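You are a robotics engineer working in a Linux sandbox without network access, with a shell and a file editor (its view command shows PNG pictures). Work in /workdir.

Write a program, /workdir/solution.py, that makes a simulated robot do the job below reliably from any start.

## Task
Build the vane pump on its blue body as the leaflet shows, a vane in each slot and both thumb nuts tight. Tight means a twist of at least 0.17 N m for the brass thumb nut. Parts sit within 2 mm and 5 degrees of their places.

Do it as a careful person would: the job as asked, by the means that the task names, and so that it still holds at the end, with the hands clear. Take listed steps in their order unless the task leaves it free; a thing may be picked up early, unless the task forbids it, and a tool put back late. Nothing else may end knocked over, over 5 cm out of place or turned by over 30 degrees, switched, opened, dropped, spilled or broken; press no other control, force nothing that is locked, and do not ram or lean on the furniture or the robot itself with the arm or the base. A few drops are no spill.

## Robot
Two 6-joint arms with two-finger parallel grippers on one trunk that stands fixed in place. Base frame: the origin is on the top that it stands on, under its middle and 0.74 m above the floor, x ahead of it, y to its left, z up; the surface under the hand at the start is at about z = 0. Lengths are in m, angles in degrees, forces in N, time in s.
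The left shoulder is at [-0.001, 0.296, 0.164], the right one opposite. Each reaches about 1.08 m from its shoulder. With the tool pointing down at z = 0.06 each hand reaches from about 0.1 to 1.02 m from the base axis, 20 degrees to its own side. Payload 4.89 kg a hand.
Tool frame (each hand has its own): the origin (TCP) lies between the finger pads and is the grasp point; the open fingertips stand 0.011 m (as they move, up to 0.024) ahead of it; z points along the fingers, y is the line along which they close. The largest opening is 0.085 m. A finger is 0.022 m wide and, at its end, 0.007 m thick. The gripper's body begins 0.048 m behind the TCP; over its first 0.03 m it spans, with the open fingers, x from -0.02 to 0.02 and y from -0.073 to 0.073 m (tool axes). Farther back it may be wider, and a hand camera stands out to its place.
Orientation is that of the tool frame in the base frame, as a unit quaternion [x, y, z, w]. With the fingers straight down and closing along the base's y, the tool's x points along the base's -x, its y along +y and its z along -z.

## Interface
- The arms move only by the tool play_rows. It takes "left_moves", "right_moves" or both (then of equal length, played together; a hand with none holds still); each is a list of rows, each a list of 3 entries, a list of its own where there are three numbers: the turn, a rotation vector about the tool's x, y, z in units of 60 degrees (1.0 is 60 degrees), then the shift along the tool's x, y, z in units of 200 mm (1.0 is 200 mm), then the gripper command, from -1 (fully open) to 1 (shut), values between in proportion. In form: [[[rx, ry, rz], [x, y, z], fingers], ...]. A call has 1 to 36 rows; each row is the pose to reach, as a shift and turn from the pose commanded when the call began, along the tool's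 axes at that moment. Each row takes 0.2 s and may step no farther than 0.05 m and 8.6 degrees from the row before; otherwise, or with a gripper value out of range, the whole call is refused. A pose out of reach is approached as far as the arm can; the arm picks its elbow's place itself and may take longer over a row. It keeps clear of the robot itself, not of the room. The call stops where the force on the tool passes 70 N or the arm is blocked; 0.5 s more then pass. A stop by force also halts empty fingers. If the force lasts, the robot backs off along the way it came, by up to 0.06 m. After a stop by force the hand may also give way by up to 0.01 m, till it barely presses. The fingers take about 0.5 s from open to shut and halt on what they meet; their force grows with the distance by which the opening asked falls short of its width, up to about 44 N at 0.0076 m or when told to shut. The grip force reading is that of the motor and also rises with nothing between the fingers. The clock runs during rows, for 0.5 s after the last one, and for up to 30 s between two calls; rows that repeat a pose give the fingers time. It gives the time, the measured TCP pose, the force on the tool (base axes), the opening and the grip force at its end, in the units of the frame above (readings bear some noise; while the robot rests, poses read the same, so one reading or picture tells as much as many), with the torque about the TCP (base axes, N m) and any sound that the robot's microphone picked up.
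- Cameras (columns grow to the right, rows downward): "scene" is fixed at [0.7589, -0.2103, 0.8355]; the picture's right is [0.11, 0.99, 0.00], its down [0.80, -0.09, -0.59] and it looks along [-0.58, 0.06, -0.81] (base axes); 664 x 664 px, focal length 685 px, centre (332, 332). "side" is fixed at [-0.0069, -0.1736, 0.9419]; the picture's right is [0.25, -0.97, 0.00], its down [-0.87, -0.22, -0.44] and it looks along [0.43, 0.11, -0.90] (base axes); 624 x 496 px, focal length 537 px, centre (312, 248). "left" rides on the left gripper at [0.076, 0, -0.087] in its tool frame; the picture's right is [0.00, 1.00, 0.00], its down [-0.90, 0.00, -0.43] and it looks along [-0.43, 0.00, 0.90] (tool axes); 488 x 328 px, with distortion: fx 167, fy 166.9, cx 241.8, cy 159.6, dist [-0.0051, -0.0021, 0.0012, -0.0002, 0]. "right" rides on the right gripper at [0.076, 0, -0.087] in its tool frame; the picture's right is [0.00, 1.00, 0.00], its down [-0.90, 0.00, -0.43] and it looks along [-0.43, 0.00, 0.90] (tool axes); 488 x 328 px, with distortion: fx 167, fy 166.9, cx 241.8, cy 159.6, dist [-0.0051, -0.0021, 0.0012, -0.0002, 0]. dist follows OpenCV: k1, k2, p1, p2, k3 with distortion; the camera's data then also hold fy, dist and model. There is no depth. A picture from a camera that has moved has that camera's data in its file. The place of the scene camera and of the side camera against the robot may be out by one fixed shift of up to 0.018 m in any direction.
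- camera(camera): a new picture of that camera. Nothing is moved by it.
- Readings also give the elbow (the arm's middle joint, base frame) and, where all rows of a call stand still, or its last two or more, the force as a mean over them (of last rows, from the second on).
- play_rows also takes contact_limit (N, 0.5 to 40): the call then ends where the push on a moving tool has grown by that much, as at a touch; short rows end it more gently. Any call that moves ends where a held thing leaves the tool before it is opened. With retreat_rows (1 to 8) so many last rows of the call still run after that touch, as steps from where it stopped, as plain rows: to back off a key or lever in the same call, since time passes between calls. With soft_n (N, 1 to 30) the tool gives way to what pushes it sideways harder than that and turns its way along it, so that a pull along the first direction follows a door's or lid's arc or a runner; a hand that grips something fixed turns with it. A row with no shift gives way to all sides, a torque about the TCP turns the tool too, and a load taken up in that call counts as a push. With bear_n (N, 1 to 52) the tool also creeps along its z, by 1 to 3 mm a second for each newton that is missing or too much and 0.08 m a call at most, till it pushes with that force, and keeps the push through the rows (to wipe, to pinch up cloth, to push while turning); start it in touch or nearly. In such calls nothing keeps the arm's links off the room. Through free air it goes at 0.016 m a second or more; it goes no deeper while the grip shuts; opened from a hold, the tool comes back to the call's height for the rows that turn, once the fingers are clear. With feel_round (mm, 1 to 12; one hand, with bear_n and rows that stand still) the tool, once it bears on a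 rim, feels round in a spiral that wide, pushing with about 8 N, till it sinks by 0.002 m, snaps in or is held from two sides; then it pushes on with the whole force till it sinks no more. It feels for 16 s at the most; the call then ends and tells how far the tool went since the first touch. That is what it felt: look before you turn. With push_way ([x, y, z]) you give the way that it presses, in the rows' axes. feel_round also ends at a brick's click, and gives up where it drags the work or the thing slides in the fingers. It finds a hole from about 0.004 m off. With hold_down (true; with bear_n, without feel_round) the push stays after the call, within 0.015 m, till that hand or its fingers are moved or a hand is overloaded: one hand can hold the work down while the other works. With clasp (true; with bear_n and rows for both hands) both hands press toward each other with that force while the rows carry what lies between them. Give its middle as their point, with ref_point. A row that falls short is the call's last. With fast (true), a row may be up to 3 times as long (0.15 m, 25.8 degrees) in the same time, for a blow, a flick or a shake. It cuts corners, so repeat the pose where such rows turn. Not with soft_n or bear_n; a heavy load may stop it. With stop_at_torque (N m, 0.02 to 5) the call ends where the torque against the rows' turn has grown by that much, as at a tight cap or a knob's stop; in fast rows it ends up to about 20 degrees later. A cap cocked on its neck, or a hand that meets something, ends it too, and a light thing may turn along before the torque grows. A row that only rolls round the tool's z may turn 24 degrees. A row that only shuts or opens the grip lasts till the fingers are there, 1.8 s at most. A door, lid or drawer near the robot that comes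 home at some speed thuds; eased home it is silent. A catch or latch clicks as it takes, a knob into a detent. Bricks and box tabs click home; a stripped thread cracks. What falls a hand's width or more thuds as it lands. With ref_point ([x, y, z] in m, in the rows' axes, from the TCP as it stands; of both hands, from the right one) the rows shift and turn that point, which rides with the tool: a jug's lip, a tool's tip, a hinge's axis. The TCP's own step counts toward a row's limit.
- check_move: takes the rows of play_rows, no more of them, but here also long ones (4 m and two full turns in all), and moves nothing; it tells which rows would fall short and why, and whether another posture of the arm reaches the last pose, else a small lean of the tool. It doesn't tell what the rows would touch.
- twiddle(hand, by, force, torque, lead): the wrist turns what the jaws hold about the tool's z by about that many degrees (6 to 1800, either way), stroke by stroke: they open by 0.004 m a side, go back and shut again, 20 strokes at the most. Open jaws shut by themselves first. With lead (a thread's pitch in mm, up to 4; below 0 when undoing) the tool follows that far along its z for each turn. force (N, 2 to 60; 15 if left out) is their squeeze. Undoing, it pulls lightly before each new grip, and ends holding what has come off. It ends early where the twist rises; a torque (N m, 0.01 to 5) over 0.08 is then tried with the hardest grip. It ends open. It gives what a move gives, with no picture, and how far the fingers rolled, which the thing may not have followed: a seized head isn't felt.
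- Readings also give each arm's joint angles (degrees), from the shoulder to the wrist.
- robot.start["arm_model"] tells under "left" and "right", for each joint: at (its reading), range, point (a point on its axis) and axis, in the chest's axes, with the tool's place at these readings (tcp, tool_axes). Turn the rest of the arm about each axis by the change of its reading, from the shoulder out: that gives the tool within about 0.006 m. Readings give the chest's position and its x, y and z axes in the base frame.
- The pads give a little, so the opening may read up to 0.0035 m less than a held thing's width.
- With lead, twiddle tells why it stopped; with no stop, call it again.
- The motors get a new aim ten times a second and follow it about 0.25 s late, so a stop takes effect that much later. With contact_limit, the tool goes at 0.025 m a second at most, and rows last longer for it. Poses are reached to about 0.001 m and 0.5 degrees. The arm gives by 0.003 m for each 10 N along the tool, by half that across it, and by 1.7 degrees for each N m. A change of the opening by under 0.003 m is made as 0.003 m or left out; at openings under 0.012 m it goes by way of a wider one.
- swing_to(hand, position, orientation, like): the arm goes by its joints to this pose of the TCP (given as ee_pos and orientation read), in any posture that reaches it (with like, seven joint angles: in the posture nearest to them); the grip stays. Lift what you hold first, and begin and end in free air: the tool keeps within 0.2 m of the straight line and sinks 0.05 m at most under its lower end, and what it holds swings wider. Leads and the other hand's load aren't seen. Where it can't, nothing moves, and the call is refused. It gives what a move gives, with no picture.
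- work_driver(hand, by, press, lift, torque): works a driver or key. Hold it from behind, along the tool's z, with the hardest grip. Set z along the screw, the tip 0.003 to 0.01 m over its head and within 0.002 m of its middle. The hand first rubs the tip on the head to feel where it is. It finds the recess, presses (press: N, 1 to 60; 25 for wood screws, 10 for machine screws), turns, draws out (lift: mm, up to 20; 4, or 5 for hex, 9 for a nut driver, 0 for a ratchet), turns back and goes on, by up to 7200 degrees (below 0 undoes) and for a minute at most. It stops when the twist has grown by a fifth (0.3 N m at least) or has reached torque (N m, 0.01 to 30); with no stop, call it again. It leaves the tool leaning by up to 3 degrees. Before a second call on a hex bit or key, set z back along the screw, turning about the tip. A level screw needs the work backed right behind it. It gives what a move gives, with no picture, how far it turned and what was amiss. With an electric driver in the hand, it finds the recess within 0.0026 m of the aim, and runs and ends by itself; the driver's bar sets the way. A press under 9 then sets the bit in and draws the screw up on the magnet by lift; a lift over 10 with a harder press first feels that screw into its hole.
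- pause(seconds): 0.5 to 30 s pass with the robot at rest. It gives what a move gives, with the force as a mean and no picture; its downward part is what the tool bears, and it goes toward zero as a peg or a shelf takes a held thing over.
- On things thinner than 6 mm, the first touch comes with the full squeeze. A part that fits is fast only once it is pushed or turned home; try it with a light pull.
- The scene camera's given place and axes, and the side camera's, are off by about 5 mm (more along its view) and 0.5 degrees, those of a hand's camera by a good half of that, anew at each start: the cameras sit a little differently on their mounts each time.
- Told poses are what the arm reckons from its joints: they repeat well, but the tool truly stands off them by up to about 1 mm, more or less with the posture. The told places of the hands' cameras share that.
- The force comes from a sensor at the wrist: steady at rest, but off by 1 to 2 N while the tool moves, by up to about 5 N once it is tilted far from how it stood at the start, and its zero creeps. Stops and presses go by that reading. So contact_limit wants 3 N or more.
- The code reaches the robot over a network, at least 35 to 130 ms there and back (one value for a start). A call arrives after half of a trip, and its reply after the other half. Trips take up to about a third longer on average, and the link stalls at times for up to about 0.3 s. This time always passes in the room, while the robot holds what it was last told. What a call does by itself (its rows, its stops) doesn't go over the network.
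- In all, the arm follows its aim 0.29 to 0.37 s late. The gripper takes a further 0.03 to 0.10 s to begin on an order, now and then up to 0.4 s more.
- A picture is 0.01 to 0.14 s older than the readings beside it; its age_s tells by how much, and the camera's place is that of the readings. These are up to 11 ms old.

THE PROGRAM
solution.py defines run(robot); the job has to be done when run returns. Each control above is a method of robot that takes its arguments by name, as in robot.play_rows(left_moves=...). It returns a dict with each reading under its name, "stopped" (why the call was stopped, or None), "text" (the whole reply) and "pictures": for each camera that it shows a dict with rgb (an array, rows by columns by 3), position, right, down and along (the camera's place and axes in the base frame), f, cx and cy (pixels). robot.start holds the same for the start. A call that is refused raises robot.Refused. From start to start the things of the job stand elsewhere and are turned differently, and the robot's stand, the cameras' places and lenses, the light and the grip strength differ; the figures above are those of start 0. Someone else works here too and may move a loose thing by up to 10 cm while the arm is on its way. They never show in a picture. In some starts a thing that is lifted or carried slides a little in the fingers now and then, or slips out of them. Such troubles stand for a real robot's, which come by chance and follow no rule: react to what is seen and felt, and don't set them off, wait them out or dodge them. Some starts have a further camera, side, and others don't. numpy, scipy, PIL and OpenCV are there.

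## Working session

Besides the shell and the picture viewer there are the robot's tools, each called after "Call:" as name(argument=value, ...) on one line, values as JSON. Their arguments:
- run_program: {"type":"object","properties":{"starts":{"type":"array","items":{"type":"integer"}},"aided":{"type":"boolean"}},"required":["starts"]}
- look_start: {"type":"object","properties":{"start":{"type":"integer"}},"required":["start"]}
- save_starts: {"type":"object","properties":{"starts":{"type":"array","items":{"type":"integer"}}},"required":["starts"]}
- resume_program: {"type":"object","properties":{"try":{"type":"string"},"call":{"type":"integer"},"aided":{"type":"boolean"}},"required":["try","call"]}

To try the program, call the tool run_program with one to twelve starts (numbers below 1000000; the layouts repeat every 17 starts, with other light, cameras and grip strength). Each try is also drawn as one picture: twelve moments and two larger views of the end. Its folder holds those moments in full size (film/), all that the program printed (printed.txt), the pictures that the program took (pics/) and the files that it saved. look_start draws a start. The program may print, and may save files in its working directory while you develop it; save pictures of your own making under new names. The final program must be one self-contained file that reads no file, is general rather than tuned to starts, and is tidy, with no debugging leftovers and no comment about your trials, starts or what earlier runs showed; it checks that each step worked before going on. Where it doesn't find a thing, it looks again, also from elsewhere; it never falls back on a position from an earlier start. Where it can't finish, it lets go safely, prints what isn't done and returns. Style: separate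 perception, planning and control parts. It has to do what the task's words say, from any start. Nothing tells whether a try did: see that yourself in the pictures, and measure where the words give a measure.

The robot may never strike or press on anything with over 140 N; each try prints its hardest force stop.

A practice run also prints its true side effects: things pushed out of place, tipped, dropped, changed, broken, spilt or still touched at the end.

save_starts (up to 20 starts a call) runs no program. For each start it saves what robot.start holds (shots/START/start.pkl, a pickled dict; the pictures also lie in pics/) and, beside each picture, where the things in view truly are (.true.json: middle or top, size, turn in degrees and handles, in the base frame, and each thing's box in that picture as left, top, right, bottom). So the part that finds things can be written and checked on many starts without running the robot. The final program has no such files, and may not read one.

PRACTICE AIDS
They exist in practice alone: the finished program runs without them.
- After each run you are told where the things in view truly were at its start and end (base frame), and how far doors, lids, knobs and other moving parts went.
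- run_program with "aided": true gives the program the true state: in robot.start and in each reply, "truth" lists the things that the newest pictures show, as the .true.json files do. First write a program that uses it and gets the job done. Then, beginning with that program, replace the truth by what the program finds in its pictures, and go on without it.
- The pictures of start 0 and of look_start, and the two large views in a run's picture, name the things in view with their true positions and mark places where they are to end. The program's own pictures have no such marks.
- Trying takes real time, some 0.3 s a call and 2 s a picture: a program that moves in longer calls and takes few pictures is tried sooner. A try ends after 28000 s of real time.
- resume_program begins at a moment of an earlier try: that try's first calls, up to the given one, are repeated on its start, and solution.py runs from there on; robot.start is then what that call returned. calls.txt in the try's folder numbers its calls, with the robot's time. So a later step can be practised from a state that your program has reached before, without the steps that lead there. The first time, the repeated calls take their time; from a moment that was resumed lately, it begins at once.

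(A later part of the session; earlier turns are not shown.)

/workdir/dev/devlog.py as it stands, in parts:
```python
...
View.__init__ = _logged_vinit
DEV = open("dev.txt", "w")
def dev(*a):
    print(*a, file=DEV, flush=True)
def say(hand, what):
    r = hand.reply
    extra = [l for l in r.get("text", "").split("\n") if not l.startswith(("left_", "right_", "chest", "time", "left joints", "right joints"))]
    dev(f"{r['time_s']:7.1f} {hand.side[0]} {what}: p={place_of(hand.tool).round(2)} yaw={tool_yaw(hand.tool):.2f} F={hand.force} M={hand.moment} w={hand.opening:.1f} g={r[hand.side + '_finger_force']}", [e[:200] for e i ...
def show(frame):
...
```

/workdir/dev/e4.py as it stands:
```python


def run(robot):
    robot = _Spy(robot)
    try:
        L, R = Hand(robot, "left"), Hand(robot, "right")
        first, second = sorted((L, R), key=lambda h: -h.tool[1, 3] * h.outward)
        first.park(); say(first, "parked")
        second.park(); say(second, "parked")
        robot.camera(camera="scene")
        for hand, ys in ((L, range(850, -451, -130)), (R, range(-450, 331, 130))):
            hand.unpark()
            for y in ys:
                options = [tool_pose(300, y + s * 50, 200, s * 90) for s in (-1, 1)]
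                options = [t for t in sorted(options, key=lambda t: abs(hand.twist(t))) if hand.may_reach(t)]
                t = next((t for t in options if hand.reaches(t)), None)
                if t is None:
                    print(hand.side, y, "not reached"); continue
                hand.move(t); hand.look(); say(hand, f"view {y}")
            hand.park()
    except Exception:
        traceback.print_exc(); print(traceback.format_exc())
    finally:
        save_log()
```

Call:
run_program(starts=[1,2,3,4,5,6,7,8], aided=true)

```text
start 1: the program ran to its end; ended at 126 s after 76 calls; force stops 0; side effects: none; picture: runs/019_start1/film.png
truly, at the start (base frame, m): pump dowel middle [0.357, -0.162, 0.029], turned 174.0 degrees; pump dowel middle [0.348, -0.257, 0.029], turned 174.0 degrees; hex drive shaft middle [0.353, -0.209, 0.053], turned -96.0 degrees; slotted rotor middle [0.181, 0.24, 0.013], turned 112.0 degrees; carbon vane middle [0.272, -0.153, 0.018], turned -96.0 degrees; carbon vane middle [0.267, -0.2, 0.018], turned -96.0 degrees; carbon vane middle [0.262, -0.248, 0.018], turned -96.0 degrees; carbon vane middle [0.31, -0.157, 0.018], turned -96.0 degrees; carbon vane middle [0.305, -0.204, 0.018], turned -96.0 degrees; carbon vane middle [0.3, -0.252, 0.018], turned -96.0 degrees; black cam ring middle [0.28, 0.082, 0.013], turned -87.0 degrees; pump cover middle [0.413, 0.153, 0.013], turned -105.0 degrees; brass thumb nut middle [0.243, -0.322, 0.011], turned -144.0 degrees; brass thumb nut middle [0.464, -0.133, 0.011], turned 158.0 degrees; vane pump leaflet middle [0.607, -0.061, 0.133], turned -88.0 degrees; bright steel gear middle [0.35, -0.44, 0.006], turned -91.0 degrees
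truly, at the end (base frame, m): pump dowel middle [0.357, -0.162, 0.029], turned 174.0 degrees; pump dowel middle [0.348, -0.257, 0.029], turned 174.0 degrees; hex drive shaft middle [0.353, -0.209, 0.053], turned -96.0 degrees; slotted rotor middle [0.181, 0.24, 0.013], turned 112.0 degrees; carbon vane middle [0.272, -0.153, 0.018], turned -96.0 degrees; carbon vane middle [0.267, -0.2, 0.018], turned -96.0 degrees; carbon vane middle [0.262, -0.248, 0.018], turned -96.0 degrees; carbon vane middle [0.31, -0.157, 0.018], turned -96.0 degrees; carbon vane middle [0.305, -0.204, 0.018], turned -96.0 degrees; carbon vane middle [0.3, -0.252, 0.018], turned -96.0 degrees; black cam ring middle [0.28, 0.082, 0.013], turned -87.0 degrees; pump cover middle [0.413, 0.153, 0.013], turned -105.0 degrees; brass thumb nut middle [0.243, -0.322, 0.011], turned -144.0 degrees; brass thumb nut middle [0.464, -0.133, 0.011], turned 158.0 degrees
   13.5 r parked: p=[-336.26 -705.68  419.51] yaw=-159.85 F=[-0.1 -0.5  0.4] M=[0.07 0.   0.  ] w=85.2 g=0.1 
   24.8 l parked: p=[-335.58  706.33  420.36] yaw=160.08 F=[ 0.   0.4 -0.1] M=[-0.06  0.02 -0.01] w=85.2 g=0.1 
   39.9 l view 850: p=[301.03 900.45 200.68] yaw=89.74 F=[ 0.  -0.6  0.5] M=[ 0.09  0.01 -0.01] w=85.2 g=0.1 
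   41.8 l view 720: p=[300.29 770.1  199.84] yaw=90.17 F=[ 0.   0.7 -0.1] M=[-0.07  0.03 -0.01] w=85.2 g=0.1 
   43.7 l view 590: p=[299.83 639.79 199.96] yaw=90.17 F=[-0.1  0.3  0. ] M=[-0.04  0.02 -0.02] w=85.2 g=0.1 
   45.6 l view 460: p=[299.97 509.92 200.24] yaw=89.66 F=[ 0.1 -0.1  0. ] M=[0.02 0.04 0.  ] w=85.2 g=0.0 
   47.5 l view 330: p=[299.95 380.06 200.46] yaw=90.21 F=[0.  0.6 0.4] M=[-0.08  0.02  0.01] w=85.2 g=0.1 
   54.3 l view 200: p=[300.78 150.69 200.08] yaw=-89.63 F=[0.1 0.  0.1] M=[-0.01  0.06 -0.01] w=85.2 g=0.1 
   56.2 l view 70: p=[300.13  20.13 199.45] yaw=-90.08 F=[-0.3  0.3 -0.1] M=[-0.05 -0.04 -0.02] w=85.2 g=0.0 
   58.1 l view -60: p=[ 299.22 -110.41  200.85] yaw=-90.06 F=[ 0.5 -0.2  0.1] M=[ 0.05  0.09 -0.02] w=85.2 g=0.1 
   60.0 l view -190: p=[ 300.04 -240.26  200.49] yaw=-90.08 F=[-0.3  0.2 -0.1] M=[-0.03 -0.02 -0.02] w=85.2 g=0.0 
   62.0 l view -320: p=[ 300.44 -369.45  199.48] yaw=-90.06 F=[ 0.  -1.   0.4] M=[ 0.12  0.   -0.01] w=85.2 g=0.1 
   68.9 l view -450: p=[ 299.75 -399.71  200.56] yaw=89.77 F=[ 0.6 -0.8  0.5] M=[ 0.13  0.1  -0.03] w=85.2 g=0.1 
   96.3 r view -450: p=[ 300.78 -500.88  200.8 ] yaw=-89.85 F=[0.1 0.3 0.4] M=[-0.05  0.02 -0.02] w=85.2 g=0.1 
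   98.2 r view -320: p=[ 300.14 -369.52  200.59] yaw=-90.33 F=[-0.5 -0.3  0.1] M=[ 0.06 -0.07 -0.01] w=85.2 g=0.1 
  105.0 r view -190: p=[ 299.72 -140.58  199.88] yaw=89.77 F=[ 0.3 -0.6  0. ] M=[0.07 0.04 0.01] w=85.2 g=0.1 
  106.9 r view -60: p=[299.73  -9.6  199.74] yaw=90.18 F=[-0.2 -0.5  0.1] M=[ 0.06 -0.05  0.  ] w=85.2 g=0.1 
  108.8 r view 70: p=[300.19 119.39 200.43] yaw=90.16 F=[ 0.3 -0.3 -0.2] M=[ 0.03  0.03 -0.02] w=85.2 g=0.1 
  110.7 r view 200: p=[300.2  249.87 199.05] yaw=89.74 F=[0.  0.2 0.4] M=[-0.04  0.   -0.01] w=85.2 g=0.1 
  112.6 r view 330: p=[300.29 379.72 200.97] yaw=90.19 F=[ 0.   0.3 -0.2] M=[-0.05 -0.01 -0.01] w=85.2 g=0.1

start 2: the program ran to its end; ended at 127 s after 76 calls; force stops 0; side effects: none; picture: runs/019_start2/film.png
truly, at the start (base frame, m): pump dowel middle [0.259, 0.056, 0.029], turned 176.0 degrees; pump dowel middle [0.253, -0.039, 0.029], turned 176.0 degrees; hex drive shaft middle [0.256, 0.008, 0.053], turned -94.0 degrees; slotted rotor middle [0.243, 0.382, 0.013], turned -116.0 degrees; carbon vane middle [0.173, 0.062, 0.018], turned -94.0 degrees; carbon vane middle [0.17, 0.014, 0.018], turned -94.0 degrees; carbon vane middle [0.167, -0.034, 0.018], turned -94.0 degrees; carbon vane middle [0.211, 0.06, 0.018], turned -94.0 degrees; carbon vane middle [0.208, 0.012, 0.018], turned -94.0 degrees; carbon vane middle [0.205, -0.036, 0.018], turned -94.0 degrees; black cam ring middle [0.057, 0.161, 0.013], turned 45.0 degrees; pump cover middle [0.395, 0.309, 0.013], turned -149.0 degrees; brass thumb nut middle [0.383, 0.195, 0.011], turned -46.0 degrees; brass thumb nut middle [0.434, -0.053, 0.011], turned -8.0 degrees; vane holder middle [0.216, 0.011, 0.007], turned -94.0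 degrees; vane pump leaflet middle [0.61, 0.197, 0.133], turned -84.0 degrees
truly, at the end (base frame, m): pump dowel middle [0.259, 0.056, 0.029], turned 176.0 degrees; pump dowel middle [0.253, -0.039, 0.029], turned 176.0 degrees; hex drive shaft middle [0.256, 0.008, 0.053], turned -94.0 degrees; slotted rotor middle [0.243, 0.382, 0.013], turned -116.0 degrees; carbon vane middle [0.173, 0.062, 0.018], turned -94.0 degrees; carbon vane middle [0.17, 0.014, 0.018], turned -94.0 degrees; carbon vane middle [0.167, -0.034, 0.018], turned -94.0 degrees; carbon vane middle [0.211, 0.06, 0.018], turned -94.0 degrees; carbon vane middle [0.208, 0.012, 0.018], turned -94.0 degrees; carbon vane middle [0.205, -0.036, 0.018], turned -94.0 degrees; black cam ring middle [0.057, 0.161, 0.013], turned 45.0 degrees; pump cover middle [0.395, 0.309, 0.013], turned -149.0 degrees; brass thumb nut middle [0.383, 0.195, 0.011], turned -46.0 degrees; brass thumb nut middle [0.434, -0.053, 0.011], turned -8.0 degrees
   13.0 l parked: p=[-337.22  706.42  420.52] yaw=159.96 F=[ 0.5  0.2 -0.2] M=[-0.01  0.06  0.01] w=85.2 g=0.2 
   25.1 r parked: p=[-335.08 -705.48  419.66] yaw=-160.19 F=[-0.4 -0.2 -0.1] M=[ 0.02 -0.08  0.  ] w=85.2 g=0.0 
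   38.7 l view 850: p=[297.1  899.93 198.81] yaw=90.19 F=[ 0.5 -0.3 -0.1] M=[0.02 0.06 0.01] w=85.2 g=0.0 
   40.7 l view 720: p=[300.92 769.38 200.62] yaw=90.16 F=[ 0.5 -0.1 -0.4] M=[-0.01  0.07  0.01] w=85.2 g=0.0 
   42.7 l view 590: p=[299.25 640.41 199.83] yaw=89.70 F=[ 0.3  0.1 -0.5] M=[-0.01  0.03  0.03] w=85.2 g=0.0 
   44.7 l view 460: p=[299.96 509.67 200.27] yaw=90.22 F=[ 0.1  0.  -0.3] M=[-0.02  0.02  0.  ] w=85.2 g=0.2 
   46.6 l view 330: p=[300.13 380.24 200.05] yaw=89.78 F=[-0.1  0.2 -0.6] M=[-0.03  0.    0.01] w=85.2 g=0.0 
   53.6 l view 200: p=[299.9  149.42 200.43] yaw=-89.80 F=[-0.1 -0.1 -0.2] M=[ 0.02 -0.01  0.01] w=85.2 g=0.0 
   55.6 l view 70: p=[299.91  20.37 200.23] yaw=-90.21 F=[ 0.1 -0.2 -0.7] M=[ 0.01  0.02 -0.01] w=85.2 g=0.0 
   57.5 l view -60: p=[ 299.63 -109.46  199.53] yaw=-90.22 F=[ 0.1  0.1 -0.4] M=[-0.02  0.02  0.  ] w=85.2 g=0.1 
   59.5 l view -190: p=[ 301.11 -240.7   200.67] yaw=-89.72 F=[ 0.   0.1 -0.4] M=[-0.01  0.01  0.01] w=85.2 g=0.1 
   61.5 l view -320: p=[ 299.9  -369.47  199.24] yaw=-89.71 F=[ 0.1 -0.3 -0.3] M=[0.03 0.02 0.01] w=85.2 g=0.0 
   68.2 l view -450: p=[ 299.96 -400.6   200.54] yaw=89.82 F=[-0.1 -0.2 -0.7] M=[ 0.03 -0.01  0.02] w=85.2 g=0.2 
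   96.3 r view -450: p=[ 298.9  -500.12  200.78] yaw=-89.95 F=[ 0.2 -0.1  0.6] M=[0.03 0.01 0.  ] w=85.2 g=0.1 
   98.3 r view -320: p=[ 300.08 -370.25  199.59] yaw=-89.96 F=[ 0.1 -0.3  0.6] M=[ 0.07 -0.01 -0.01] w=85.2 g=0.1 
  105.3 r view -190: p=[ 300.54 -140.09  199.89] yaw=90.05 F=[ 0.  -0.4  0.4] M=[ 0.08 -0.02 -0.02] w=85.2 g=0.0 
  107.2 r view -60: p=[300.    -9.92 199.35] yaw=90.00 F=[ 0.2 -0.2  0.2] M=[0.05 0.01 0.  ] w=85.2 g=0.0 
  109.2 r view 70: p=[300.48 119.92 199.61] yaw=89.98 F=[ 0.1 -0.3  0.3] M=[ 0.07 -0.01  0.  ] w=85.2 g=0.0 
  111.2 r view 200: p=[300.02 249.76 200.39] yaw=89.96 F=[-0.1  0.   0.3] M=[ 0.01 -0.03  0.  ] w=85.2 g=0.0 
  113.3 r view 330: p=[299.92 379.62 199.85] yaw=89.96 F=[-0.3  0.1  0.3] M=[ 0.   -0.07 -0.01] w=85.2 g=0.1

start 3: the program ran to its end; ended at 131 s after 76 calls; force stops 0; side effects: none; picture: runs/019_start3/film.png
truly, at the start (base frame, m): pump dowel middle [0.288, 0.358, 0.029], turned 157.0 degrees; pump dowel middle [0.251, 0.269, 0.029], turned 157.0 degrees; hex drive shaft middle [0.269, 0.314, 0.053], turned -113.0 degrees; slotted rotor middle [0.167, 0.891, 0.013], turned 115.0 degrees; carbon vane middle [0.209, 0.391, 0.018], turned -113.0 degrees; carbon vane middle [0.19, 0.347, 0.018], turned -113.0 degrees; carbon vane middle [0.172, 0.303, 0.018], turned -113.0 degrees; carbon vane middle [0.244, 0.377, 0.018], turned -113.0 degrees; carbon vane middle [0.225, 0.332, 0.018], turned -113.0 degrees; carbon vane middle [0.206, 0.288, 0.018], turned -113.0 degrees; black cam ring middle [0.05, 0.663, 0.013], turned 64.0 degrees; pump cover middle [0.376, 0.775, 0.013], turned -67.0 degrees; brass thumb nut middle [0.224, 0.653, 0.011], turned -42.0 degrees; brass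 thumb nut middle [0.374, 0.554, 0.011], turned -36.0 degrees; change gear leaflet middle [0.589, -0.085, 0.133], turned -90.0 degrees; brown fiber gear middle [0.35, 0.07, 0.006], turned -88.0 degrees
truly, at the end (base frame, m): pump dowel middle [0.288, 0.358, 0.029], turned 157.0 degrees; pump dowel middle [0.251, 0.269, 0.029], turned 157.0 degrees; hex drive shaft middle [0.269, 0.314, 0.053], turned -113.0 degrees; slotted rotor middle [0.167, 0.891, 0.013], turned 115.0 degrees; carbon vane middle [0.209, 0.391, 0.018], turned -113.0 degrees; carbon vane middle [0.19, 0.347, 0.018], turned -113.0 degrees; carbon vane middle [0.172, 0.303, 0.018], turned -113.0 degrees; carbon vane middle [0.244, 0.377, 0.018], turned -113.0 degrees; carbon vane middle [0.225, 0.332, 0.018], turned -113.0 degrees; carbon vane middle [0.206, 0.288, 0.018], turned -113.0 degrees; black cam ring middle [0.05, 0.663, 0.013], turned 64.0 degrees; pump cover middle [0.376, 0.775, 0.013], turned -67.0 degrees; brass thumb nut middle [0.224, 0.653, 0.011], turned -42.0 degrees; brass thumb nut middle [0.374, 0.554, 0.011], turned -36.0 degrees
   13.9 l parked: p=[-335.6   704.56  420.26] yaw=159.96 F=[0.2 0.1 0.3] M=[0.   0.01 0.  ] w=85.3 g=0.0 
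   26.5 r parked: p=[-336.3  -706.16  420.05] yaw=-159.72 F=[-0.5  0.2  0.9] M=[-0.02 -0.08  0.  ] w=85.3 g=0.1 
   40.9 l view 850: p=[300.34 900.6  201.16] yaw=90.14 F=[-0.2 -0.2  0.5] M=[ 0.05 -0.06 -0.01] w=85.3 g=0.1 
   43.1 l view 720: p=[299.72 769.68 200.14] yaw=90.14 F=[ 0.1 -0.4  0.4] M=[0.06 0.01 0.  ] w=85.3 g=0.1 
   45.9 l view 590: p=[299.05 640.08 199.11] yaw=89.65 F=[-0.4  0.2  0.6] M=[-0.01 -0.04  0.  ] w=85.3 g=0.1 
   48.0 l view 460: p=[299.95 509.92 199.08] yaw=90.19 F=[-0.5  0.4  0.7] M=[-0.02 -0.07 -0.01] w=85.3 g=0.1 
   49.9 l view 330: p=[300.05 379.57 200.03] yaw=90.20 F=[-0.5  0.3  0.4] M=[-0.04 -0.05 -0.03] w=85.3 g=0.1 
   56.9 l view 200: p=[299.81 150.06 200.07] yaw=-89.71 F=[-0.2  0.3  0.6] M=[-0.02 -0.02  0.  ] w=85.3 g=0.0 
   58.9 l view 70: p=[299.73  19.39 200.34] yaw=-90.11 F=[-0.5  0.3  0.7] M=[-0.03 -0.06  0.  ] w=85.3 g=0.1 
   60.9 l view -60: p=[ 299.38 -110.48  199.62] yaw=-90.13 F=[-0.2  0.5  0.4] M=[-0.06 -0.02 -0.01] w=85.3 g=0.0 
   62.9 l view -190: p=[ 300.49 -239.6   199.53] yaw=-90.14 F=[0.3 0.1 0.7] M=[ 0.02  0.06 -0.01] w=85.3 g=0.0 
   65.3 l view -320: p=[ 300.79 -369.77  199.28] yaw=-89.67 F=[-0.8  0.5  0.5] M=[-0.05 -0.11 -0.02] w=85.3 g=0.0 
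   72.2 l view -450: p=[ 300.18 -399.99  199.5 ] yaw=90.22 F=[-0.1  0.2  0.6] M=[-0.02 -0.01 -0.03] w=85.3 g=0.0 
  100.2 r view -450: p=[ 302.12 -500.68  199.33] yaw=-89.64 F=[ 0.1 -0.3  1.2] M=[ 0.04  0.02 -0.02] w=85.3 g=0.1 
  102.1 r view -320: p=[ 300.27 -370.12  200.06] yaw=-90.15 F=[-0.1  0.   1.4] M=[ 0.02 -0.02  0.  ] w=85.3 g=0.0 
  109.1 r view -190: p=[ 300.11 -140.47  199.62] yaw=90.07 F=[-0.5 -0.4  1.4] M=[ 0.07 -0.09  0.01] w=85.3 g=0.1 
  111.1 r view -60: p=[299.69  -9.4  200.34] yaw=90.02 F=[-0.1 -0.5  1.2] M=[ 0.09 -0.02  0.01] w=85.3 g=0.0 
  113.0 r view 70: p=[300.46 119.77 200.92] yaw=89.99 F=[-0.7  0.   1.2] M=[ 0.02 -0.11 -0.01] w=85.3 g=0.0 
  115.1 r view 200: p=[300.59 249.53 199.96] yaw=89.96 F=[-0.5 -0.2  0.6] M=[ 0.01 -0.09  0.  ] w=85.3 g=0.1 
  117.1 r view 330: p=[299.4  380.62 200.3 ] yaw=89.97 F=[-0.1 -0.7  1. ] M=[ 0.1  -0.03 -0.02] w=85.3 g=0.1

start 4: the program ran to its end; ended at 120 s after 75 calls; force stops 0; side effects: none; picture: runs/019_start4/film.png
truly, at the start (base frame, m): pump dowel middle [0.373, -0.087, 0.029], turned -174.0 degrees; pump dowel middle [0.383, -0.182, 0.029], turned -174.0 degrees; hex drive shaft middle [0.378, -0.134, 0.053], turned -84.0 degrees; slotted rotor middle [0.182, 0.321, 0.013], turned 159.0 degrees; carbon vane middle [0.288, -0.096, 0.018], turned -84.0 degrees; carbon vane middle [0.293, -0.144, 0.018], turned -84.0 degrees; carbon vane middle [0.298, -0.191, 0.018], turned -84.0 degrees; carbon vane middle [0.325, -0.092, 0.018], turned -84.0 degrees; carbon vane middle [0.331, -0.14, 0.018], turned -84.0 degrees; carbon vane middle [0.336, -0.187, 0.018], turned -84.0 degrees; black cam ring middle [0.126, 0.113, 0.013], turned -77.0 degrees; pump cover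 middle [0.352, 0.152, 0.013], turned -124.0 degrees; brass thumb nut middle [0.231, -0.175, 0.011], turned 26.0 degrees; brass thumb nut middle [0.447, -0.227, 0.011], turned 127.0 degrees; vane pump leaflet middle [0.579, 0.035, 0.133], turned -91.0 degrees; change gear leaflet middle [0.539, -0.635, 0.133], turned -90.0 degrees
truly, at the end (base frame, m): pump dowel middle [0.373, -0.087, 0.029], turned -174.0 degrees; pump dowel middle [0.383, -0.182, 0.029], turned -174.0 degrees; hex drive shaft middle [0.378, -0.134, 0.053], turned -84.0 degrees; slotted rotor middle [0.182, 0.321, 0.013], turned 159.0 degrees; carbon vane middle [0.288, -0.096, 0.018], turned -84.0 degrees; carbon vane middle [0.293, -0.144, 0.018], turned -84.0 degrees; carbon vane middle [0.298, -0.191, 0.018], turned -84.0 degrees; carbon vane middle [0.325, -0.092, 0.018], turned -84.0 degrees; carbon vane middle [0.331, -0.14, 0.018], turned -84.0 degrees; carbon vane middle [0.336, -0.187, 0.018], turned -84.0 degrees; black cam ring middle [0.126, 0.113, 0.013], turned -77.0 degrees; pump cover middle [0.352, 0.152, 0.013], turned -124.0 degrees; brass thumb nut middle [0.231, -0.175, 0.011], turned 26.0 degrees; brass thumb nut middle [0.447, -0.227, 0.011], turned 127.0 degrees
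   11.1 r parked: p=[-336.31 -706.33  419.65] yaw=-159.96 F=[ 0.3 -0.2 -0.1] M=[0.05 0.04 0.  ] w=85.1 g=0.0 
   21.2 l parked: p=[-336.14  706.26  421.21] yaw=159.72 F=[0.1 0.2 0. ] M=[-0.05  0.02  0.02] w=85.1 g=0.1 
   34.7 l view 850: p=[301.74 902.16 201.91] yaw=89.57 F=[ 0.2 -0.3  0.1] M=[0.04 0.01 0.01] w=85.1 g=0.1 
   36.6 l view 720: p=[300.53 769.73 200.12] yaw=90.03 F=[0.2 0.6 0.6] M=[-0.09  0.02 -0.01] w=85.1 g=0.0 
   38.5 l view 590: p=[299.88 639.99 200.27] yaw=90.05 F=[0.  0.5 0. ] M=[-0.08 -0.01 -0.01] w=85.1 g=0.1 
   40.5 l view 460: p=[300.18 509.69 200.06] yaw=90.07 F=[0.3 0.1 0. ] M=[-0.04  0.07 -0.02] w=85.1 g=0.1 
   42.4 l view 330: p=[300.21 380.08 200.14] yaw=90.09 F=[ 0.5  0.3 -0.2] M=[-0.06  0.07  0.  ] w=85.1 g=0.0 
   49.3 l view 200: p=[299.12 150.03 199.53] yaw=-90.03 F=[ 0.1  0.4 -0.1] M=[-0.08  0.01  0.  ] w=85.1 g=0.1 
   51.2 l view 70: p=[299.96  19.82 200.7 ] yaw=-89.94 F=[0.4 0.7 0.2] M=[-0.11  0.05  0.01] w=85.1 g=0.0 
   53.2 l view -60: p=[ 299.46 -110.16  200.27] yaw=-89.93 F=[ 0.1  0.  -0.4] M=[-0.02  0.01 -0.01] w=85.1 g=0.0 
   55.1 l view -190: p=[ 300.06 -239.91  200.08] yaw=-89.95 F=[0.5 0.4 0.1] M=[-0.08  0.07  0.  ] w=85.1 g=0.1 
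   57.0 l view -320: p=[ 299.38 -369.13  199.08] yaw=-90.39 F=[0.5 0.3 0. ] M=[-0.06  0.08  0.01] w=85.1 g=0.1 
   64.0 l view -450: p=[ 300.04 -399.99  200.16] yaw=90.16 F=[0.6 0.6 0. ] M=[-0.09  0.09  0.  ] w=85.1 g=0.2 
   90.0 r view -450: p=[ 300.16 -501.09  200.65] yaw=-89.70 F=[ 0.2 -0.2 -0.1] M=[0.05 0.03 0.01] w=85.1 g=0.0 
   92.0 r view -320: p=[ 299.8  -370.06  199.59] yaw=-90.19 F=[ 0.6 -0.5 -0.4] M=[0.07 0.07 0.02] w=85.1 g=0.1 
   98.9 r view -190: p=[ 300.37 -140.85  199.98] yaw=90.09 F=[ 0.9  0.  -0.6] M=[0.01 0.12 0.01] w=85.1 g=0.1 
  100.8 r view -60: p=[299.49  -9.98 199.81] yaw=90.06 F=[ 0.4 -0.8 -0.2] M=[0.12 0.04 0.02] w=85.1 g=0.0 
  102.7 r view 70: p=[299.34 120.07 199.98] yaw=90.02 F=[ 0.4  0.1 -0.3] M=[-0.01  0.03  0.01] w=85.1 g=0.1 
  104.7 r view 200: p=[300.37 249.63 200.27] yaw=89.99 F=[ 0.7 -0.4  0.2] M=[0.06 0.08 0.02] w=85.1 g=0.1 
  106.6 r view 330: p=[299.61 380.23 199.68] yaw=90.02 F=[ 0.4  0.  -0.5] M=[0.01 0.04 0.01] w=85.1 g=0.1

start 5: the program ran to its end; ended at 125 s after 74 calls; force stops 0; side effects: none; picture: runs/019_start5/film.png
truly, at the start (base frame, m): pump dowel middle [0.287, -0.086, 0.029], turned -172.0 degrees; pump dowel middle [0.3, -0.181, 0.029], turned -172.0 degrees; hex drive shaft middle [0.294, -0.134, 0.053], turned -82.0 degrees; slotted rotor middle [0.182, 0.287, 0.013], turned -169.0 degrees; carbon vane middle [0.202, -0.098, 0.018], turned -82.0 degrees; carbon vane middle [0.209, -0.146, 0.018], turned -82.0 degrees; carbon vane middle [0.215, -0.193, 0.018], turned -82.0 degrees; carbon vane middle [0.239, -0.093, 0.018], turned -82.0 degrees; carbon vane middle [0.246, -0.14, 0.018], turned -82.0 degrees; carbon vane middle [0.253, -0.188, 0.018], turned -82.0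 degrees; black cam ring middle [0.153, 0.033, 0.013], turned -119.0 degrees; pump cover middle [0.34, 0.249, 0.013], turned 109.0 degrees; brass thumb nut middle [0.384, 0.019, 0.011], turned -103.0 degrees; brass thumb nut middle [0.311, -0.268, 0.011], turned -124.0 degrees; vane pump leaflet middle [0.596, 0.079, 0.133], turned -92.0 degrees; bright steel gear middle [0.35, -0.34, 0.006], turned -91.0 degrees
truly, at the end (base frame, m): pump dowel middle [0.287, -0.086, 0.029], turned -172.0 degrees; pump dowel middle [0.3, -0.181, 0.029], turned -172.0 degrees; hex drive shaft middle [0.294, -0.134, 0.053], turned -82.0 degrees; slotted rotor middle [0.182, 0.287, 0.013], turned -169.0 degrees; carbon vane middle [0.202, -0.098, 0.018], turned -82.0 degrees; carbon vane middle [0.209, -0.146, 0.018], turned -82.0 degrees; carbon vane middle [0.215, -0.193, 0.018], turned -82.0 degrees; carbon vane middle [0.239, -0.093, 0.018], turned -82.0 degrees; carbon vane middle [0.246, -0.14, 0.018], turned -82.0 degrees; carbon vane middle [0.253, -0.188, 0.018], turned -82.0 degrees; black cam ring middle [0.153, 0.033, 0.013], turned -119.0 degrees; pump cover middle [0.34, 0.249, 0.013], turned 109.0 degrees; brass thumb nut middle [0.384, 0.019, 0.011], turned -103.0 degrees; brass thumb nut middle [0.311, -0.268, 0.011], turned -124.0 degrees
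   10.2 r parked: p=[-335.88 -705.61  418.2 ] yaw=-159.83 F=[0.7 0.1 0.2] M=[-0.04  0.08  0.01] w=85.1 g=0.1 
   20.4 l parked: p=[-335.96  705.34  422.59] yaw=159.96 F=[ 0.6  0.5 -0.7] M=[-0.07  0.11  0.01] w=85.1 g=0.2 
   34.2 l view 850: p=[299.26 900.76 202.28] yaw=90.24 F=[ 0.6  0.2 -1.6] M=[-0.03  0.11 -0.01] w=85.1 g=0.1 
   36.3 l view 720: p=[300.14 770.   199.94] yaw=89.79 F=[ 0.3  0.6 -1.1] M=[-0.06  0.06 -0.01] w=85.1 g=0.1 
   38.3 l view 590: p=[299.69 639.48 200.43] yaw=89.80 F=[ 1.1  0.2 -0.9] M=[-0.02  0.18  0.  ] w=85.1 g=0.0 
   40.3 l view 460: p=[299.92 510.04 199.91] yaw=90.35 F=[ 0.9  0.1 -0.7] M=[0.   0.16 0.01] w=85.1 g=0.1 
   42.3 l view 330: p=[299.68 380.04 200.19] yaw=89.89 F=[ 0.3  0.  -0.6] M=[-0.01  0.09  0.01] w=85.1 g=0.1 
   49.2 l view 200: p=[299.73 149.67 199.47] yaw=-89.82 F=[-0.4  0.  -1.2] M=[ 0.01 -0.03  0.01] w=85.1 g=0.1 
   51.2 l view 70: p=[299.43  20.61 200.33] yaw=-89.80 F=[ 0.3  0.3 -1.8] M=[-0.03  0.05  0.02] w=85.1 g=0.2 
   53.2 l view -60: p=[ 299.77 -110.27  200.33] yaw=-90.27 F=[ 0.4  0.  -0.8] M=[0.02 0.09 0.  ] w=85.1 g=0.0 
   55.2 l view -190: p=[ 300.43 -240.32  200.07] yaw=-90.25 F=[-0.1  0.3 -1.5] M=[-0.03  0.02  0.  ] w=85.1 g=0.1 
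   57.2 l view -320: p=[ 300.05 -369.16  200.22] yaw=-89.76 F=[ 0.6  0.1 -1.1] M=[-0.02  0.11  0.  ] w=85.1 g=0.1 
   64.0 l view -450: p=[ 299.84 -399.54  199.63] yaw=90.20 F=[ 0.   0.9 -0.6] M=[-0.11  0.04  0.  ] w=85.1 g=0.1 
   93.4 r view -450: p=[ 300.22 -499.94  199.32] yaw=-90.02 F=[ 0.1  0.8 -0.1] M=[-0.09  0.02  0.02] w=85.1 g=0.0 
   95.5 r view -320: p=[ 299.68 -370.23  200.2 ] yaw=-90.01 F=[ 0.6  0.3 -0.2] M=[-0.05  0.06  0.02] w=85.1 g=0.1 
  102.4 r view -190: p=[ 300.23 -140.26  200.29] yaw=89.96 F=[ 0.2 -0.2  0.2] M=[0.01 0.02 0.01] w=85.1 g=0.0 
  104.5 r view -60: p=[299.88  -9.79 199.86] yaw=89.92 F=[ 1.1  0.4 -0.6] M=[-0.06  0.13 -0.01] w=85.1 g=0.0 
  106.5 r view 70: p=[299.46 120.23 200.2 ] yaw=89.91 F=[ 0.6  0.3 -0.1] M=[-0.05  0.06  0.  ] w=85.1 g=0.0 
  108.5 r view 200: p=[299.82 249.89 200.49] yaw=90.39 F=[ 0.2  0.  -0.1] M=[ 0.    0.02 -0.01] w=85.1 g=0.1 
  110.5 r view 330: p=[300.25 379.85 199.4 ] yaw=89.86 F=[ 0.4  0.2 -0.6] M=[-0.03  0.01  0.  ] w=85.1 g=0.1

start 6: the program ran to its end; ended at 122 s after 76 calls; force stops 0; side effects: none; picture: runs/019_start6/film.png
truly, at the start (base frame, m): pump dowel middle [0.371, -0.113, 0.029], turned -148.0 degrees; pump dowel middle [0.421, -0.194, 0.029], turned -148.0 degrees; hex drive shaft middle [0.396, -0.154, 0.053], turned -58.0 degrees; slotted rotor middle [0.201, -0.026, 0.013], turned 66.0 degrees; carbon vane middle [0.298, -0.158, 0.018], turned -58.0 degrees; carbon vane middle [0.323, -0.199, 0.018], turned -58.0 degrees; carbon vane middle [0.348, -0.24, 0.018], turned -58.0 degrees; carbon vane middle [0.33, -0.138, 0.018], turned -58.0 degrees; carbon vane middle [0.355, -0.179, 0.018], turned -58.0 degrees; carbon vane middle [0.381, -0.22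, 0.018], turned -58.0 degrees; black cam ring middle [0.284, 0.167, 0.013], turned -21.0 degrees; pump cover middle [0.267, 0.341, 0.013], turned 76.0 degrees; brass thumb nut middle [0.224, -0.197, 0.011], turned 51.0 degrees; brass thumb nut middle [0.069, -0.099, 0.011], turned 85.0 degrees; vane pump leaflet middle [0.588, 0.031, 0.133], turned -89.0 degrees; change gear leaflet middle [0.589, -0.635, 0.133], turned -90.0 degrees
truly, at the end (base frame, m): pump dowel middle [0.371, -0.113, 0.029], turned -148.0 degrees; pump dowel middle [0.421, -0.194, 0.029], turned -148.0 degrees; hex drive shaft middle [0.396, -0.154, 0.053], turned -58.0 degrees; slotted rotor middle [0.201, -0.026, 0.013], turned 66.0 degrees; carbon vane middle [0.298, -0.158, 0.018], turned -58.0 degrees; carbon vane middle [0.323, -0.199, 0.018], turned -58.0 degrees; carbon vane middle [0.348, -0.24, 0.018], turned -58.0 degrees; carbon vane middle [0.33, -0.138, 0.018], turned -58.0 degrees; carbon vane middle [0.355, -0.179, 0.018], turned -58.0 degrees; carbon vane middle [0.381, -0.22, 0.018], turned -58.0 degrees; black cam ring middle [0.284, 0.167, 0.013], turned -21.0 degrees; pump cover middle [0.267, 0.341, 0.013], turned 76.0 degrees; brass thumb nut middle [0.224, -0.197, 0.011], turned 51.0 degrees; brass thumb nut middle [0.069, -0.099, 0.011], turned 85.0 degrees
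   11.2 r parked: p=[-336.16 -706.6   420.01] yaw=-159.96 F=[ 0.  -0.4  0.4] M=[0.06 0.   0.03] w=85.1 g=0.1 
   22.9 l parked: p=[-336.01  705.33  420.25] yaw=160.30 F=[0.5 0.3 0.5] M=[-0.04  0.09  0.  ] w=85.1 g=0.1 
   36.3 l view 850: p=[296.54 898.9  199.57] yaw=90.13 F=[ 0.1 -0.1  0.5] M=[0.01 0.   0.  ] w=85.1 g=0.2 
   38.2 l view 720: p=[300.56 769.7  199.93] yaw=90.11 F=[0.3 0.3 0.1] M=[-0.04  0.05  0.  ] w=85.1 g=0.2 
   40.1 l view 590: p=[299.46 640.56 200.29] yaw=90.10 F=[0.4 0.4 0.4] M=[-0.08  0.06 -0.01] w=85.1 g=0.0 
   42.0 l view 460: p=[300.21 509.81 200.79] yaw=90.12 F=[0.2 0.8 0.1] M=[-0.13  0.02  0.  ] w=85.1 g=0.0 
   43.9 l view 330: p=[299.23 379.83 200.22] yaw=89.67 F=[0.3 0.5 0. ] M=[-0.09  0.04 -0.01] w=85.1 g=0.0 
   50.7 l view 200: p=[299.56 149.94 200.69] yaw=-89.87 F=[0.6 0.6 0.2] M=[-0.09  0.09 -0.01] w=85.1 g=0.0 
   52.6 l view 70: p=[299.29  19.7  199.44] yaw=-90.28 F=[0.1 0.4 0.2] M=[-0.07  0.02  0.01] w=85.1 g=0.0 
   54.5 l view -60: p=[ 300.8  -109.81  200.74] yaw=-89.78 F=[0.5 0.7 0.3] M=[-0.09  0.06 -0.01] w=85.1 g=0.0 
   56.4 l view -190: p=[ 299.5  -240.31  199.57] yaw=-90.08 F=[0.3 0.6 0.3] M=[-0.09  0.05  0.01] w=85.1 g=0.0 
   58.3 l view -320: p=[ 299.87 -369.09  199.85] yaw=-90.06 F=[ 0.2  0.8 -0.1] M=[-0.12  0.01  0.  ] w=85.1 g=0.1 
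   65.6 l view -450: p=[ 300.15 -400.33  200.03] yaw=90.07 F=[0.4 0.2 0.2] M=[-0.04  0.06 -0.01] w=85.1 g=0.1 
   91.5 r view -450: p=[ 299.59 -499.64  200.33] yaw=-90.02 F=[0.1 0.  0.6] M=[-0.01  0.01  0.03] w=85.1 g=0.1 
   93.4 r view -320: p=[ 300.32 -370.    199.11] yaw=-90.04 F=[ 0.1 -1.2  0.7] M=[0.17 0.   0.02] w=85.1 g=0.0 
  100.3 r view -190: p=[ 299.42 -140.13  200.59] yaw=90.26 F=[-0.3 -0.8 -0.4] M=[ 0.12 -0.05  0.01] w=85.1 g=0.0 
  102.3 r view -60: p=[300.12  -9.99 200.16] yaw=89.79 F=[-0.2 -1.   0.2] M=[ 0.14 -0.05 -0.01] w=85.1 g=0.0 
  104.2 r view 70: p=[300.12 119.89 199.4 ] yaw=90.24 F=[-0.6 -1.3  0.1] M=[ 0.2  -0.1   0.01] w=85.1 g=0.0 
  106.1 r view 200: p=[300.51 250.16 199.86] yaw=89.81 F=[-0.4 -1.3  0. ] M=[ 0.17 -0.07  0.  ] w=85.1 g=0.0 
  108.0 r view 330: p=[300.33 379.48 200.7 ] yaw=89.81 F=[ 0.1 -0.8 -0.1] M=[0.11 0.02 0.02] w=85.1 g=0.1

start 7: the program ran to its end; ended at 124 s after 74 calls; force stops 0; side effects: none; picture: runs/019_start7/film.png
truly, at the start (base frame, m): pump dowel middle [0.353, -0.096, 0.029], turned 159.0 degrees; pump dowel middle [0.318, -0.185, 0.029], turned 159.0 degrees; hex drive shaft middle [0.335, -0.141, 0.053], turned -111.0 degrees; slotted rotor middle [0.187, 0.261, 0.013], turned -30.0 degrees; carbon vane middle [0.273, -0.064, 0.018], turned -111.0 degrees; carbon vane middle [0.255, -0.109, 0.018], turned -111.0 degrees; carbon vane middle [0.238, -0.154, 0.018], turned -111.0 degrees; carbon vane middle [0.308, -0.078, 0.018], turned -111.0 degrees; carbon vane middle [0.291, -0.123, 0.018], turned -111.0 degrees; carbon vane middle [0.273, -0.168, 0.018], turned -111.0 degrees; black cam ring middle [0.148, 0.051, 0.013], turned -179.0 degrees; pump cover middle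 [0.355, 0.273, 0.013], turned -94.0 degrees; brass thumb nut middle [0.382, 0.126, 0.011], turned -14.0 degrees; brass thumb nut middle [0.465, -0.028, 0.011], turned -91.0 degrees; vane pump leaflet middle [0.609, 0.064, 0.133], turned -89.0 degrees; bright steel gear middle [0.35, -0.34, 0.006], turned -91.0 degrees
truly, at the end (base frame, m): pump dowel middle [0.353, -0.096, 0.029], turned 159.0 degrees; pump dowel middle [0.318, -0.185, 0.029], turned 159.0 degrees; hex drive shaft middle [0.335, -0.141, 0.053], turned -111.0 degrees; slotted rotor middle [0.187, 0.261, 0.013], turned -30.0 degrees; carbon vane middle [0.273, -0.064, 0.018], turned -111.0 degrees; carbon vane middle [0.255, -0.109, 0.018], turned -111.0 degrees; carbon vane middle [0.238, -0.154, 0.018], turned -111.0 degrees; carbon vane middle [0.308, -0.078, 0.018], turned -111.0 degrees; carbon vane middle [0.291, -0.123, 0.018], turned -111.0 degrees; carbon vane middle [0.273, -0.168, 0.018], turned -111.0 degrees; black cam ring middle [0.148, 0.051, 0.013], turned -179.0 degrees; pump cover middle [0.355, 0.273, 0.013], turned -94.0 degrees; brass thumb nut middle [0.382, 0.126, 0.011], turned -14.0 degrees; brass thumb nut middle [0.465, -0.028, 0.011], turned -91.0 degrees
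   10.1 l parked: p=[-335.44  705.56  418.51] yaw=159.83 F=[0.3 0.1 0. ] M=[0.01 0.05 0.01] w=85.3 g=0.0 
   20.4 r parked: p=[-337.26 -706.54  421.08] yaw=-159.96 F=[0.8 0.2 0.2] M=[-0.02  0.11  0.  ] w=85.3 g=0.0 
   34.0 l view 850: p=[299.32 899.11 198.69] yaw=90.05 F=[ 0.  -0.5  0.5] M=[0.07 0.   0.  ] w=85.3 g=0.1 
   36.0 l view 720: p=[300.29 770.01 199.68] yaw=90.00 F=[0.  0.3 0.1] M=[-0.05  0.01 -0.01] w=85.3 g=0.0 
   38.0 l view 590: p=[300.46 640.54 199.45] yaw=90.00 F=[-0.2  0.  -0.2] M=[ 0.   -0.01  0.02] w=85.3 g=0.0 
   40.0 l view 460: p=[299.56 509.52 200.8 ] yaw=90.03 F=[-0.4  0.3  0. ] M=[-0.04 -0.05  0.  ] w=85.3 g=0.0 
   42.0 l view 330: p=[299.44 380.5  199.66] yaw=90.06 F=[-0.1  0.1  0.1] M=[-0.01 -0.01 -0.01] w=85.3 g=0.1 
   48.9 l view 200: p=[299.59 149.8  200.54] yaw=-89.83 F=[ 0.   0.4 -0.1] M=[-0.05  0.   -0.02] w=85.3 g=0.1 
   51.0 l view 70: p=[299.53  21.03 199.63] yaw=-90.24 F=[-0.2  0.3 -0.1] M=[-0.04 -0.04  0.01] w=85.3 g=0.0 
   53.0 l view -60: p=[ 300.05 -110.68  200.63] yaw=-89.78 F=[ 0.  -0.3 -0.2] M=[0.03 0.03 0.01] w=85.3 g=0.1 
   54.9 l view -190: p=[ 300.03 -239.94  200.58] yaw=-90.26 F=[-0.1  0.2  0. ] M=[-0.04 -0.02  0.01] w=85.3 g=0.0 
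   56.9 l view -320: p=[ 299.88 -369.76  200.07] yaw=-89.74 F=[-0.5 -0.2  0.1] M=[ 0.03 -0.07  0.01] w=85.3 g=0.2 
   63.8 l view -450: p=[ 299.96 -399.56  200.55] yaw=90.04 F=[-0.4  0.1  0.3] M=[-0.02 -0.05  0.01] w=85.3 g=0.1 
   92.2 r view -450: p=[ 299.49 -501.43  201.07] yaw=-89.91 F=[0.4 0.4 0. ] M=[-0.05  0.08  0.01] w=85.3 g=0.1 
   95.1 r view -320: p=[ 301.4  -369.56  199.7 ] yaw=-89.86 F=[-0.2  0.3  0.2] M=[-0.03 -0.03  0.02] w=85.3 g=0.0 
  102.0 r view -190: p=[ 299.77 -139.91  200.93] yaw=89.72 F=[ 0.5  0.5 -0.2] M=[-0.07  0.08  0.02] w=85.3 g=0.1 
  104.0 r view -60: p=[299.6   -9.99 200.03] yaw=90.21 F=[ 0.  -0.4 -0.4] M=[ 0.06 -0.01  0.  ] w=85.3 g=0.1 
  106.0 r view 70: p=[300.02 119.44 199.22] yaw=90.17 F=[ 0.1  0.1 -0.3] M=[-0.02  0.01 -0.01] w=85.3 g=0.0 
  108.0 r view 200: p=[300.   250.6  200.64] yaw=89.68 F=[-0.2  0.6 -0.5] M=[-0.09 -0.03  0.  ] w=85.3 g=0.1 
  110.0 r view 330: p=[299.89 379.26 200.1 ] yaw=90.18 F=[-0.1  0.  -0.1] M=[-0.01  0.    0.01] w=85.3 g=0.1

start 8: the program ran to its end; ended at 119 s after 74 calls; force stops 0; side effects: none; picture: runs/019_start8/film.png
truly, at the start (base frame, m): pump dowel middle [0.379, -0.021, 0.029], turned 162.0 degrees; pump dowel middle [0.349, -0.112, 0.029], turned 162.0 degrees; hex drive shaft middle [0.364, -0.066, 0.053], turned -108.0 degrees; slotted rotor middle [0.268, 0.287, 0.013], turned 17.0 degrees; carbon vane middle [0.297, 0.006, 0.018], turned -108.0 degrees; carbon vane middle [0.282, -0.039, 0.018], turned -108.0 degrees; carbon vane middle [0.267, -0.085, 0.018], turned -108.0 degrees; carbon vane middle [0.333, -0.006, 0.018], turned -108.0 degrees; carbon vane middle [0.318, -0.051, 0.018], turned -108.0 degrees; carbon vane middle [0.303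, -0.097, 0.018], turned -108.0 degrees; black cam ring middle [0.119, 0.087, 0.013], turned 105.0 degrees; pump cover middle [0.425, 0.199, 0.013], turned 35.0 degrees; brass thumb nut middle [0.246, -0.185, 0.011], turned -27.0 degrees; brass thumb nut middle [0.207, -0.082, 0.011], turned -86.0 degrees; vane pump leaflet middle [0.622, 0.26, 0.133], turned -88.0 degrees; change gear leaflet middle [0.589, -0.485, 0.133], turned -90.0 degrees
truly, at the end (base frame, m): pump dowel middle [0.379, -0.021, 0.029], turned 162.0 degrees; pump dowel middle [0.349, -0.112, 0.029], turned 162.0 degrees; hex drive shaft middle [0.364, -0.066, 0.053], turned -108.0 degrees; slotted rotor middle [0.268, 0.287, 0.013], turned 17.0 degrees; carbon vane middle [0.297, 0.006, 0.018], turned -108.0 degrees; carbon vane middle [0.282, -0.039, 0.018], turned -108.0 degrees; carbon vane middle [0.267, -0.085, 0.018], turned -108.0 degrees; carbon vane middle [0.333, -0.006, 0.018], turned -108.0 degrees; carbon vane middle [0.318, -0.051, 0.018], turned -108.0 degrees; carbon vane middle [0.303, -0.097, 0.018], turned -108.0 degrees; black cam ring middle [0.119, 0.087, 0.013], turned 105.0 degrees; pump cover middle [0.425, 0.199, 0.013], turned 35.0 degrees; brass thumb nut middle [0.246, -0.185, 0.011], turned -27.0 degrees; brass thumb nut middle [0.207, -0.082, 0.011], turned -86.0 degrees
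    9.8 r parked: p=[-336.1  -707.33  420.98] yaw=-159.85 F=[-0.4 -0.3  0. ] M=[ 0.03 -0.07  0.01] w=85.1 g=0.1 
   19.6 l parked: p=[-335.59  705.72  421.29] yaw=160.08 F=[ 0.   1.1 -1.2] M=[-0.15  0.02 -0.01] w=85.1 g=0.1 
   33.1 l view 850: p=[301.8  901.65 200.66] yaw=89.77 F=[-0.2 -0.5 -1.1] M=[ 0.08 -0.04  0.01] w=85.1 g=0.0 
   35.2 l view 720: p=[300.1  769.69 200.77] yaw=89.79 F=[-0.9  0.3 -1.1] M=[-0.04 -0.13 -0.02] w=85.1 g=0.0 
   37.1 l view 590: p=[300.88 640.07 199.21] yaw=90.16 F=[ 0.   1.  -0.4] M=[-0.14 -0.02  0.  ] w=85.1 g=0.1 
   39.1 l view 460: p=[299.31 509.8  200.54] yaw=90.16 F=[-0.2  0.3 -0.8] M=[-0.04 -0.04 -0.01] w=85.1 g=0.1 
   41.1 l view 330: p=[300.23 379.71 200.74] yaw=90.17 F=[-0.4  0.5 -0.9] M=[-0.06 -0.05  0.01] w=85.1 g=0.1 
   48.0 l view 200: p=[300.16 150.   199.6 ] yaw=-90.14 F=[ 0.   1.  -0.4] M=[-0.14  0.    0.  ] w=85.1 g=0.1 
   50.0 l view 70: p=[299.89  19.73 200.2 ] yaw=-90.04 F=[-0.1  0.3 -1.4] M=[-0.03 -0.02  0.  ] w=85.1 g=0.0 
   52.0 l view -60: p=[ 300.18 -109.98  200.31] yaw=-90.05 F=[ 0.   0.3 -0.3] M=[-0.04 -0.01  0.01] w=85.1 g=0.1 
   53.9 l view -190: p=[ 300.08 -239.57  199.71] yaw=-90.06 F=[-0.1 -0.4  0.4] M=[ 0.06 -0.04 -0.01] w=85.1 g=0.0 
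   55.9 l view -320: p=[ 300.42 -370.02  200.31] yaw=-89.55 F=[-0.2  1.1 -1.4] M=[-0.14 -0.03 -0.01] w=85.1 g=0.0 
   62.6 l view -450: p=[ 300.11 -400.5   200.08] yaw=90.21 F=[ 0.   0.8 -0.8] M=[-0.11 -0.02 -0.01] w=85.1 g=0.0 
   88.7 r view -450: p=[ 300.92 -499.58  198.68] yaw=-89.92 F=[-0.1 -0.6  0.2] M=[0.07 0.   0.02] w=85.1 g=0.0 
   90.6 r view -320: p=[ 299.54 -370.49  200.16] yaw=-89.91 F=[-0.5 -0.3 -0.2] M=[ 0.03 -0.09  0.  ] w=85.1 g=0.0 
   97.7 r view -190: p=[ 299.47 -139.73  200.24] yaw=90.06 F=[-0.3  0.   0.1] M=[-0.02 -0.05  0.02] w=85.1 g=0.0 
   99.6 r view -60: p=[300.65  -9.95 199.98] yaw=89.97 F=[-0.4 -0.6 -0.2] M=[ 0.07 -0.07  0.  ] w=85.1 g=0.0 
  101.6 r view 70: p=[300.11 120.05 199.98] yaw=89.99 F=[-0.2 -0.4  0. ] M=[ 0.06 -0.04  0.01] w=85.1 g=0.1 
  103.5 r view 200: p=[299.91 249.42 200.07] yaw=89.95 F=[-0.7 -0.1  0.3] M=[ 0.01 -0.12  0.02] w=85.1 g=0.0 
  105.5 r view 330: p=[300.39 380.23 200.68] yaw=89.93 F=[-0.3 -0.7  0.5] M=[ 0.1  -0.06  0.  ] w=85.1 g=0.0
```

```bash
cd /workdir/dev && python - <<'EOF'
s=open('devlog.py').read()
s=s.replace('def say(hand, what):','DEV = open("dev.txt", "w")\ndef dev(*a):\n    print(*a, file=DEV, flush=True)\ndef say(hand, what):').replace("    print(f\"{r['time_s']","    dev(f\"{r['time_s']")
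open('devlog.py','w').write(s)
EOF
cat p1_shapes.py p2_vision.py p3_control.py p4_planning.py devlog.py e4.py > ../solution.py; grep -n "dev(" ../solution.py | head
```

```text
861:def dev(*a):
866:    dev(f"{r['time_s']:7.1f} {hand.side[0]} {what}: p={place_of(hand.tool).round(2)} yaw={tool_yaw(hand.tool):.2f} F={hand.force} M={hand.moment} w={hand.opening:.1f} g={r[hand.side + '_finger_force']}", [e[:200] for e in extra] or "")
```

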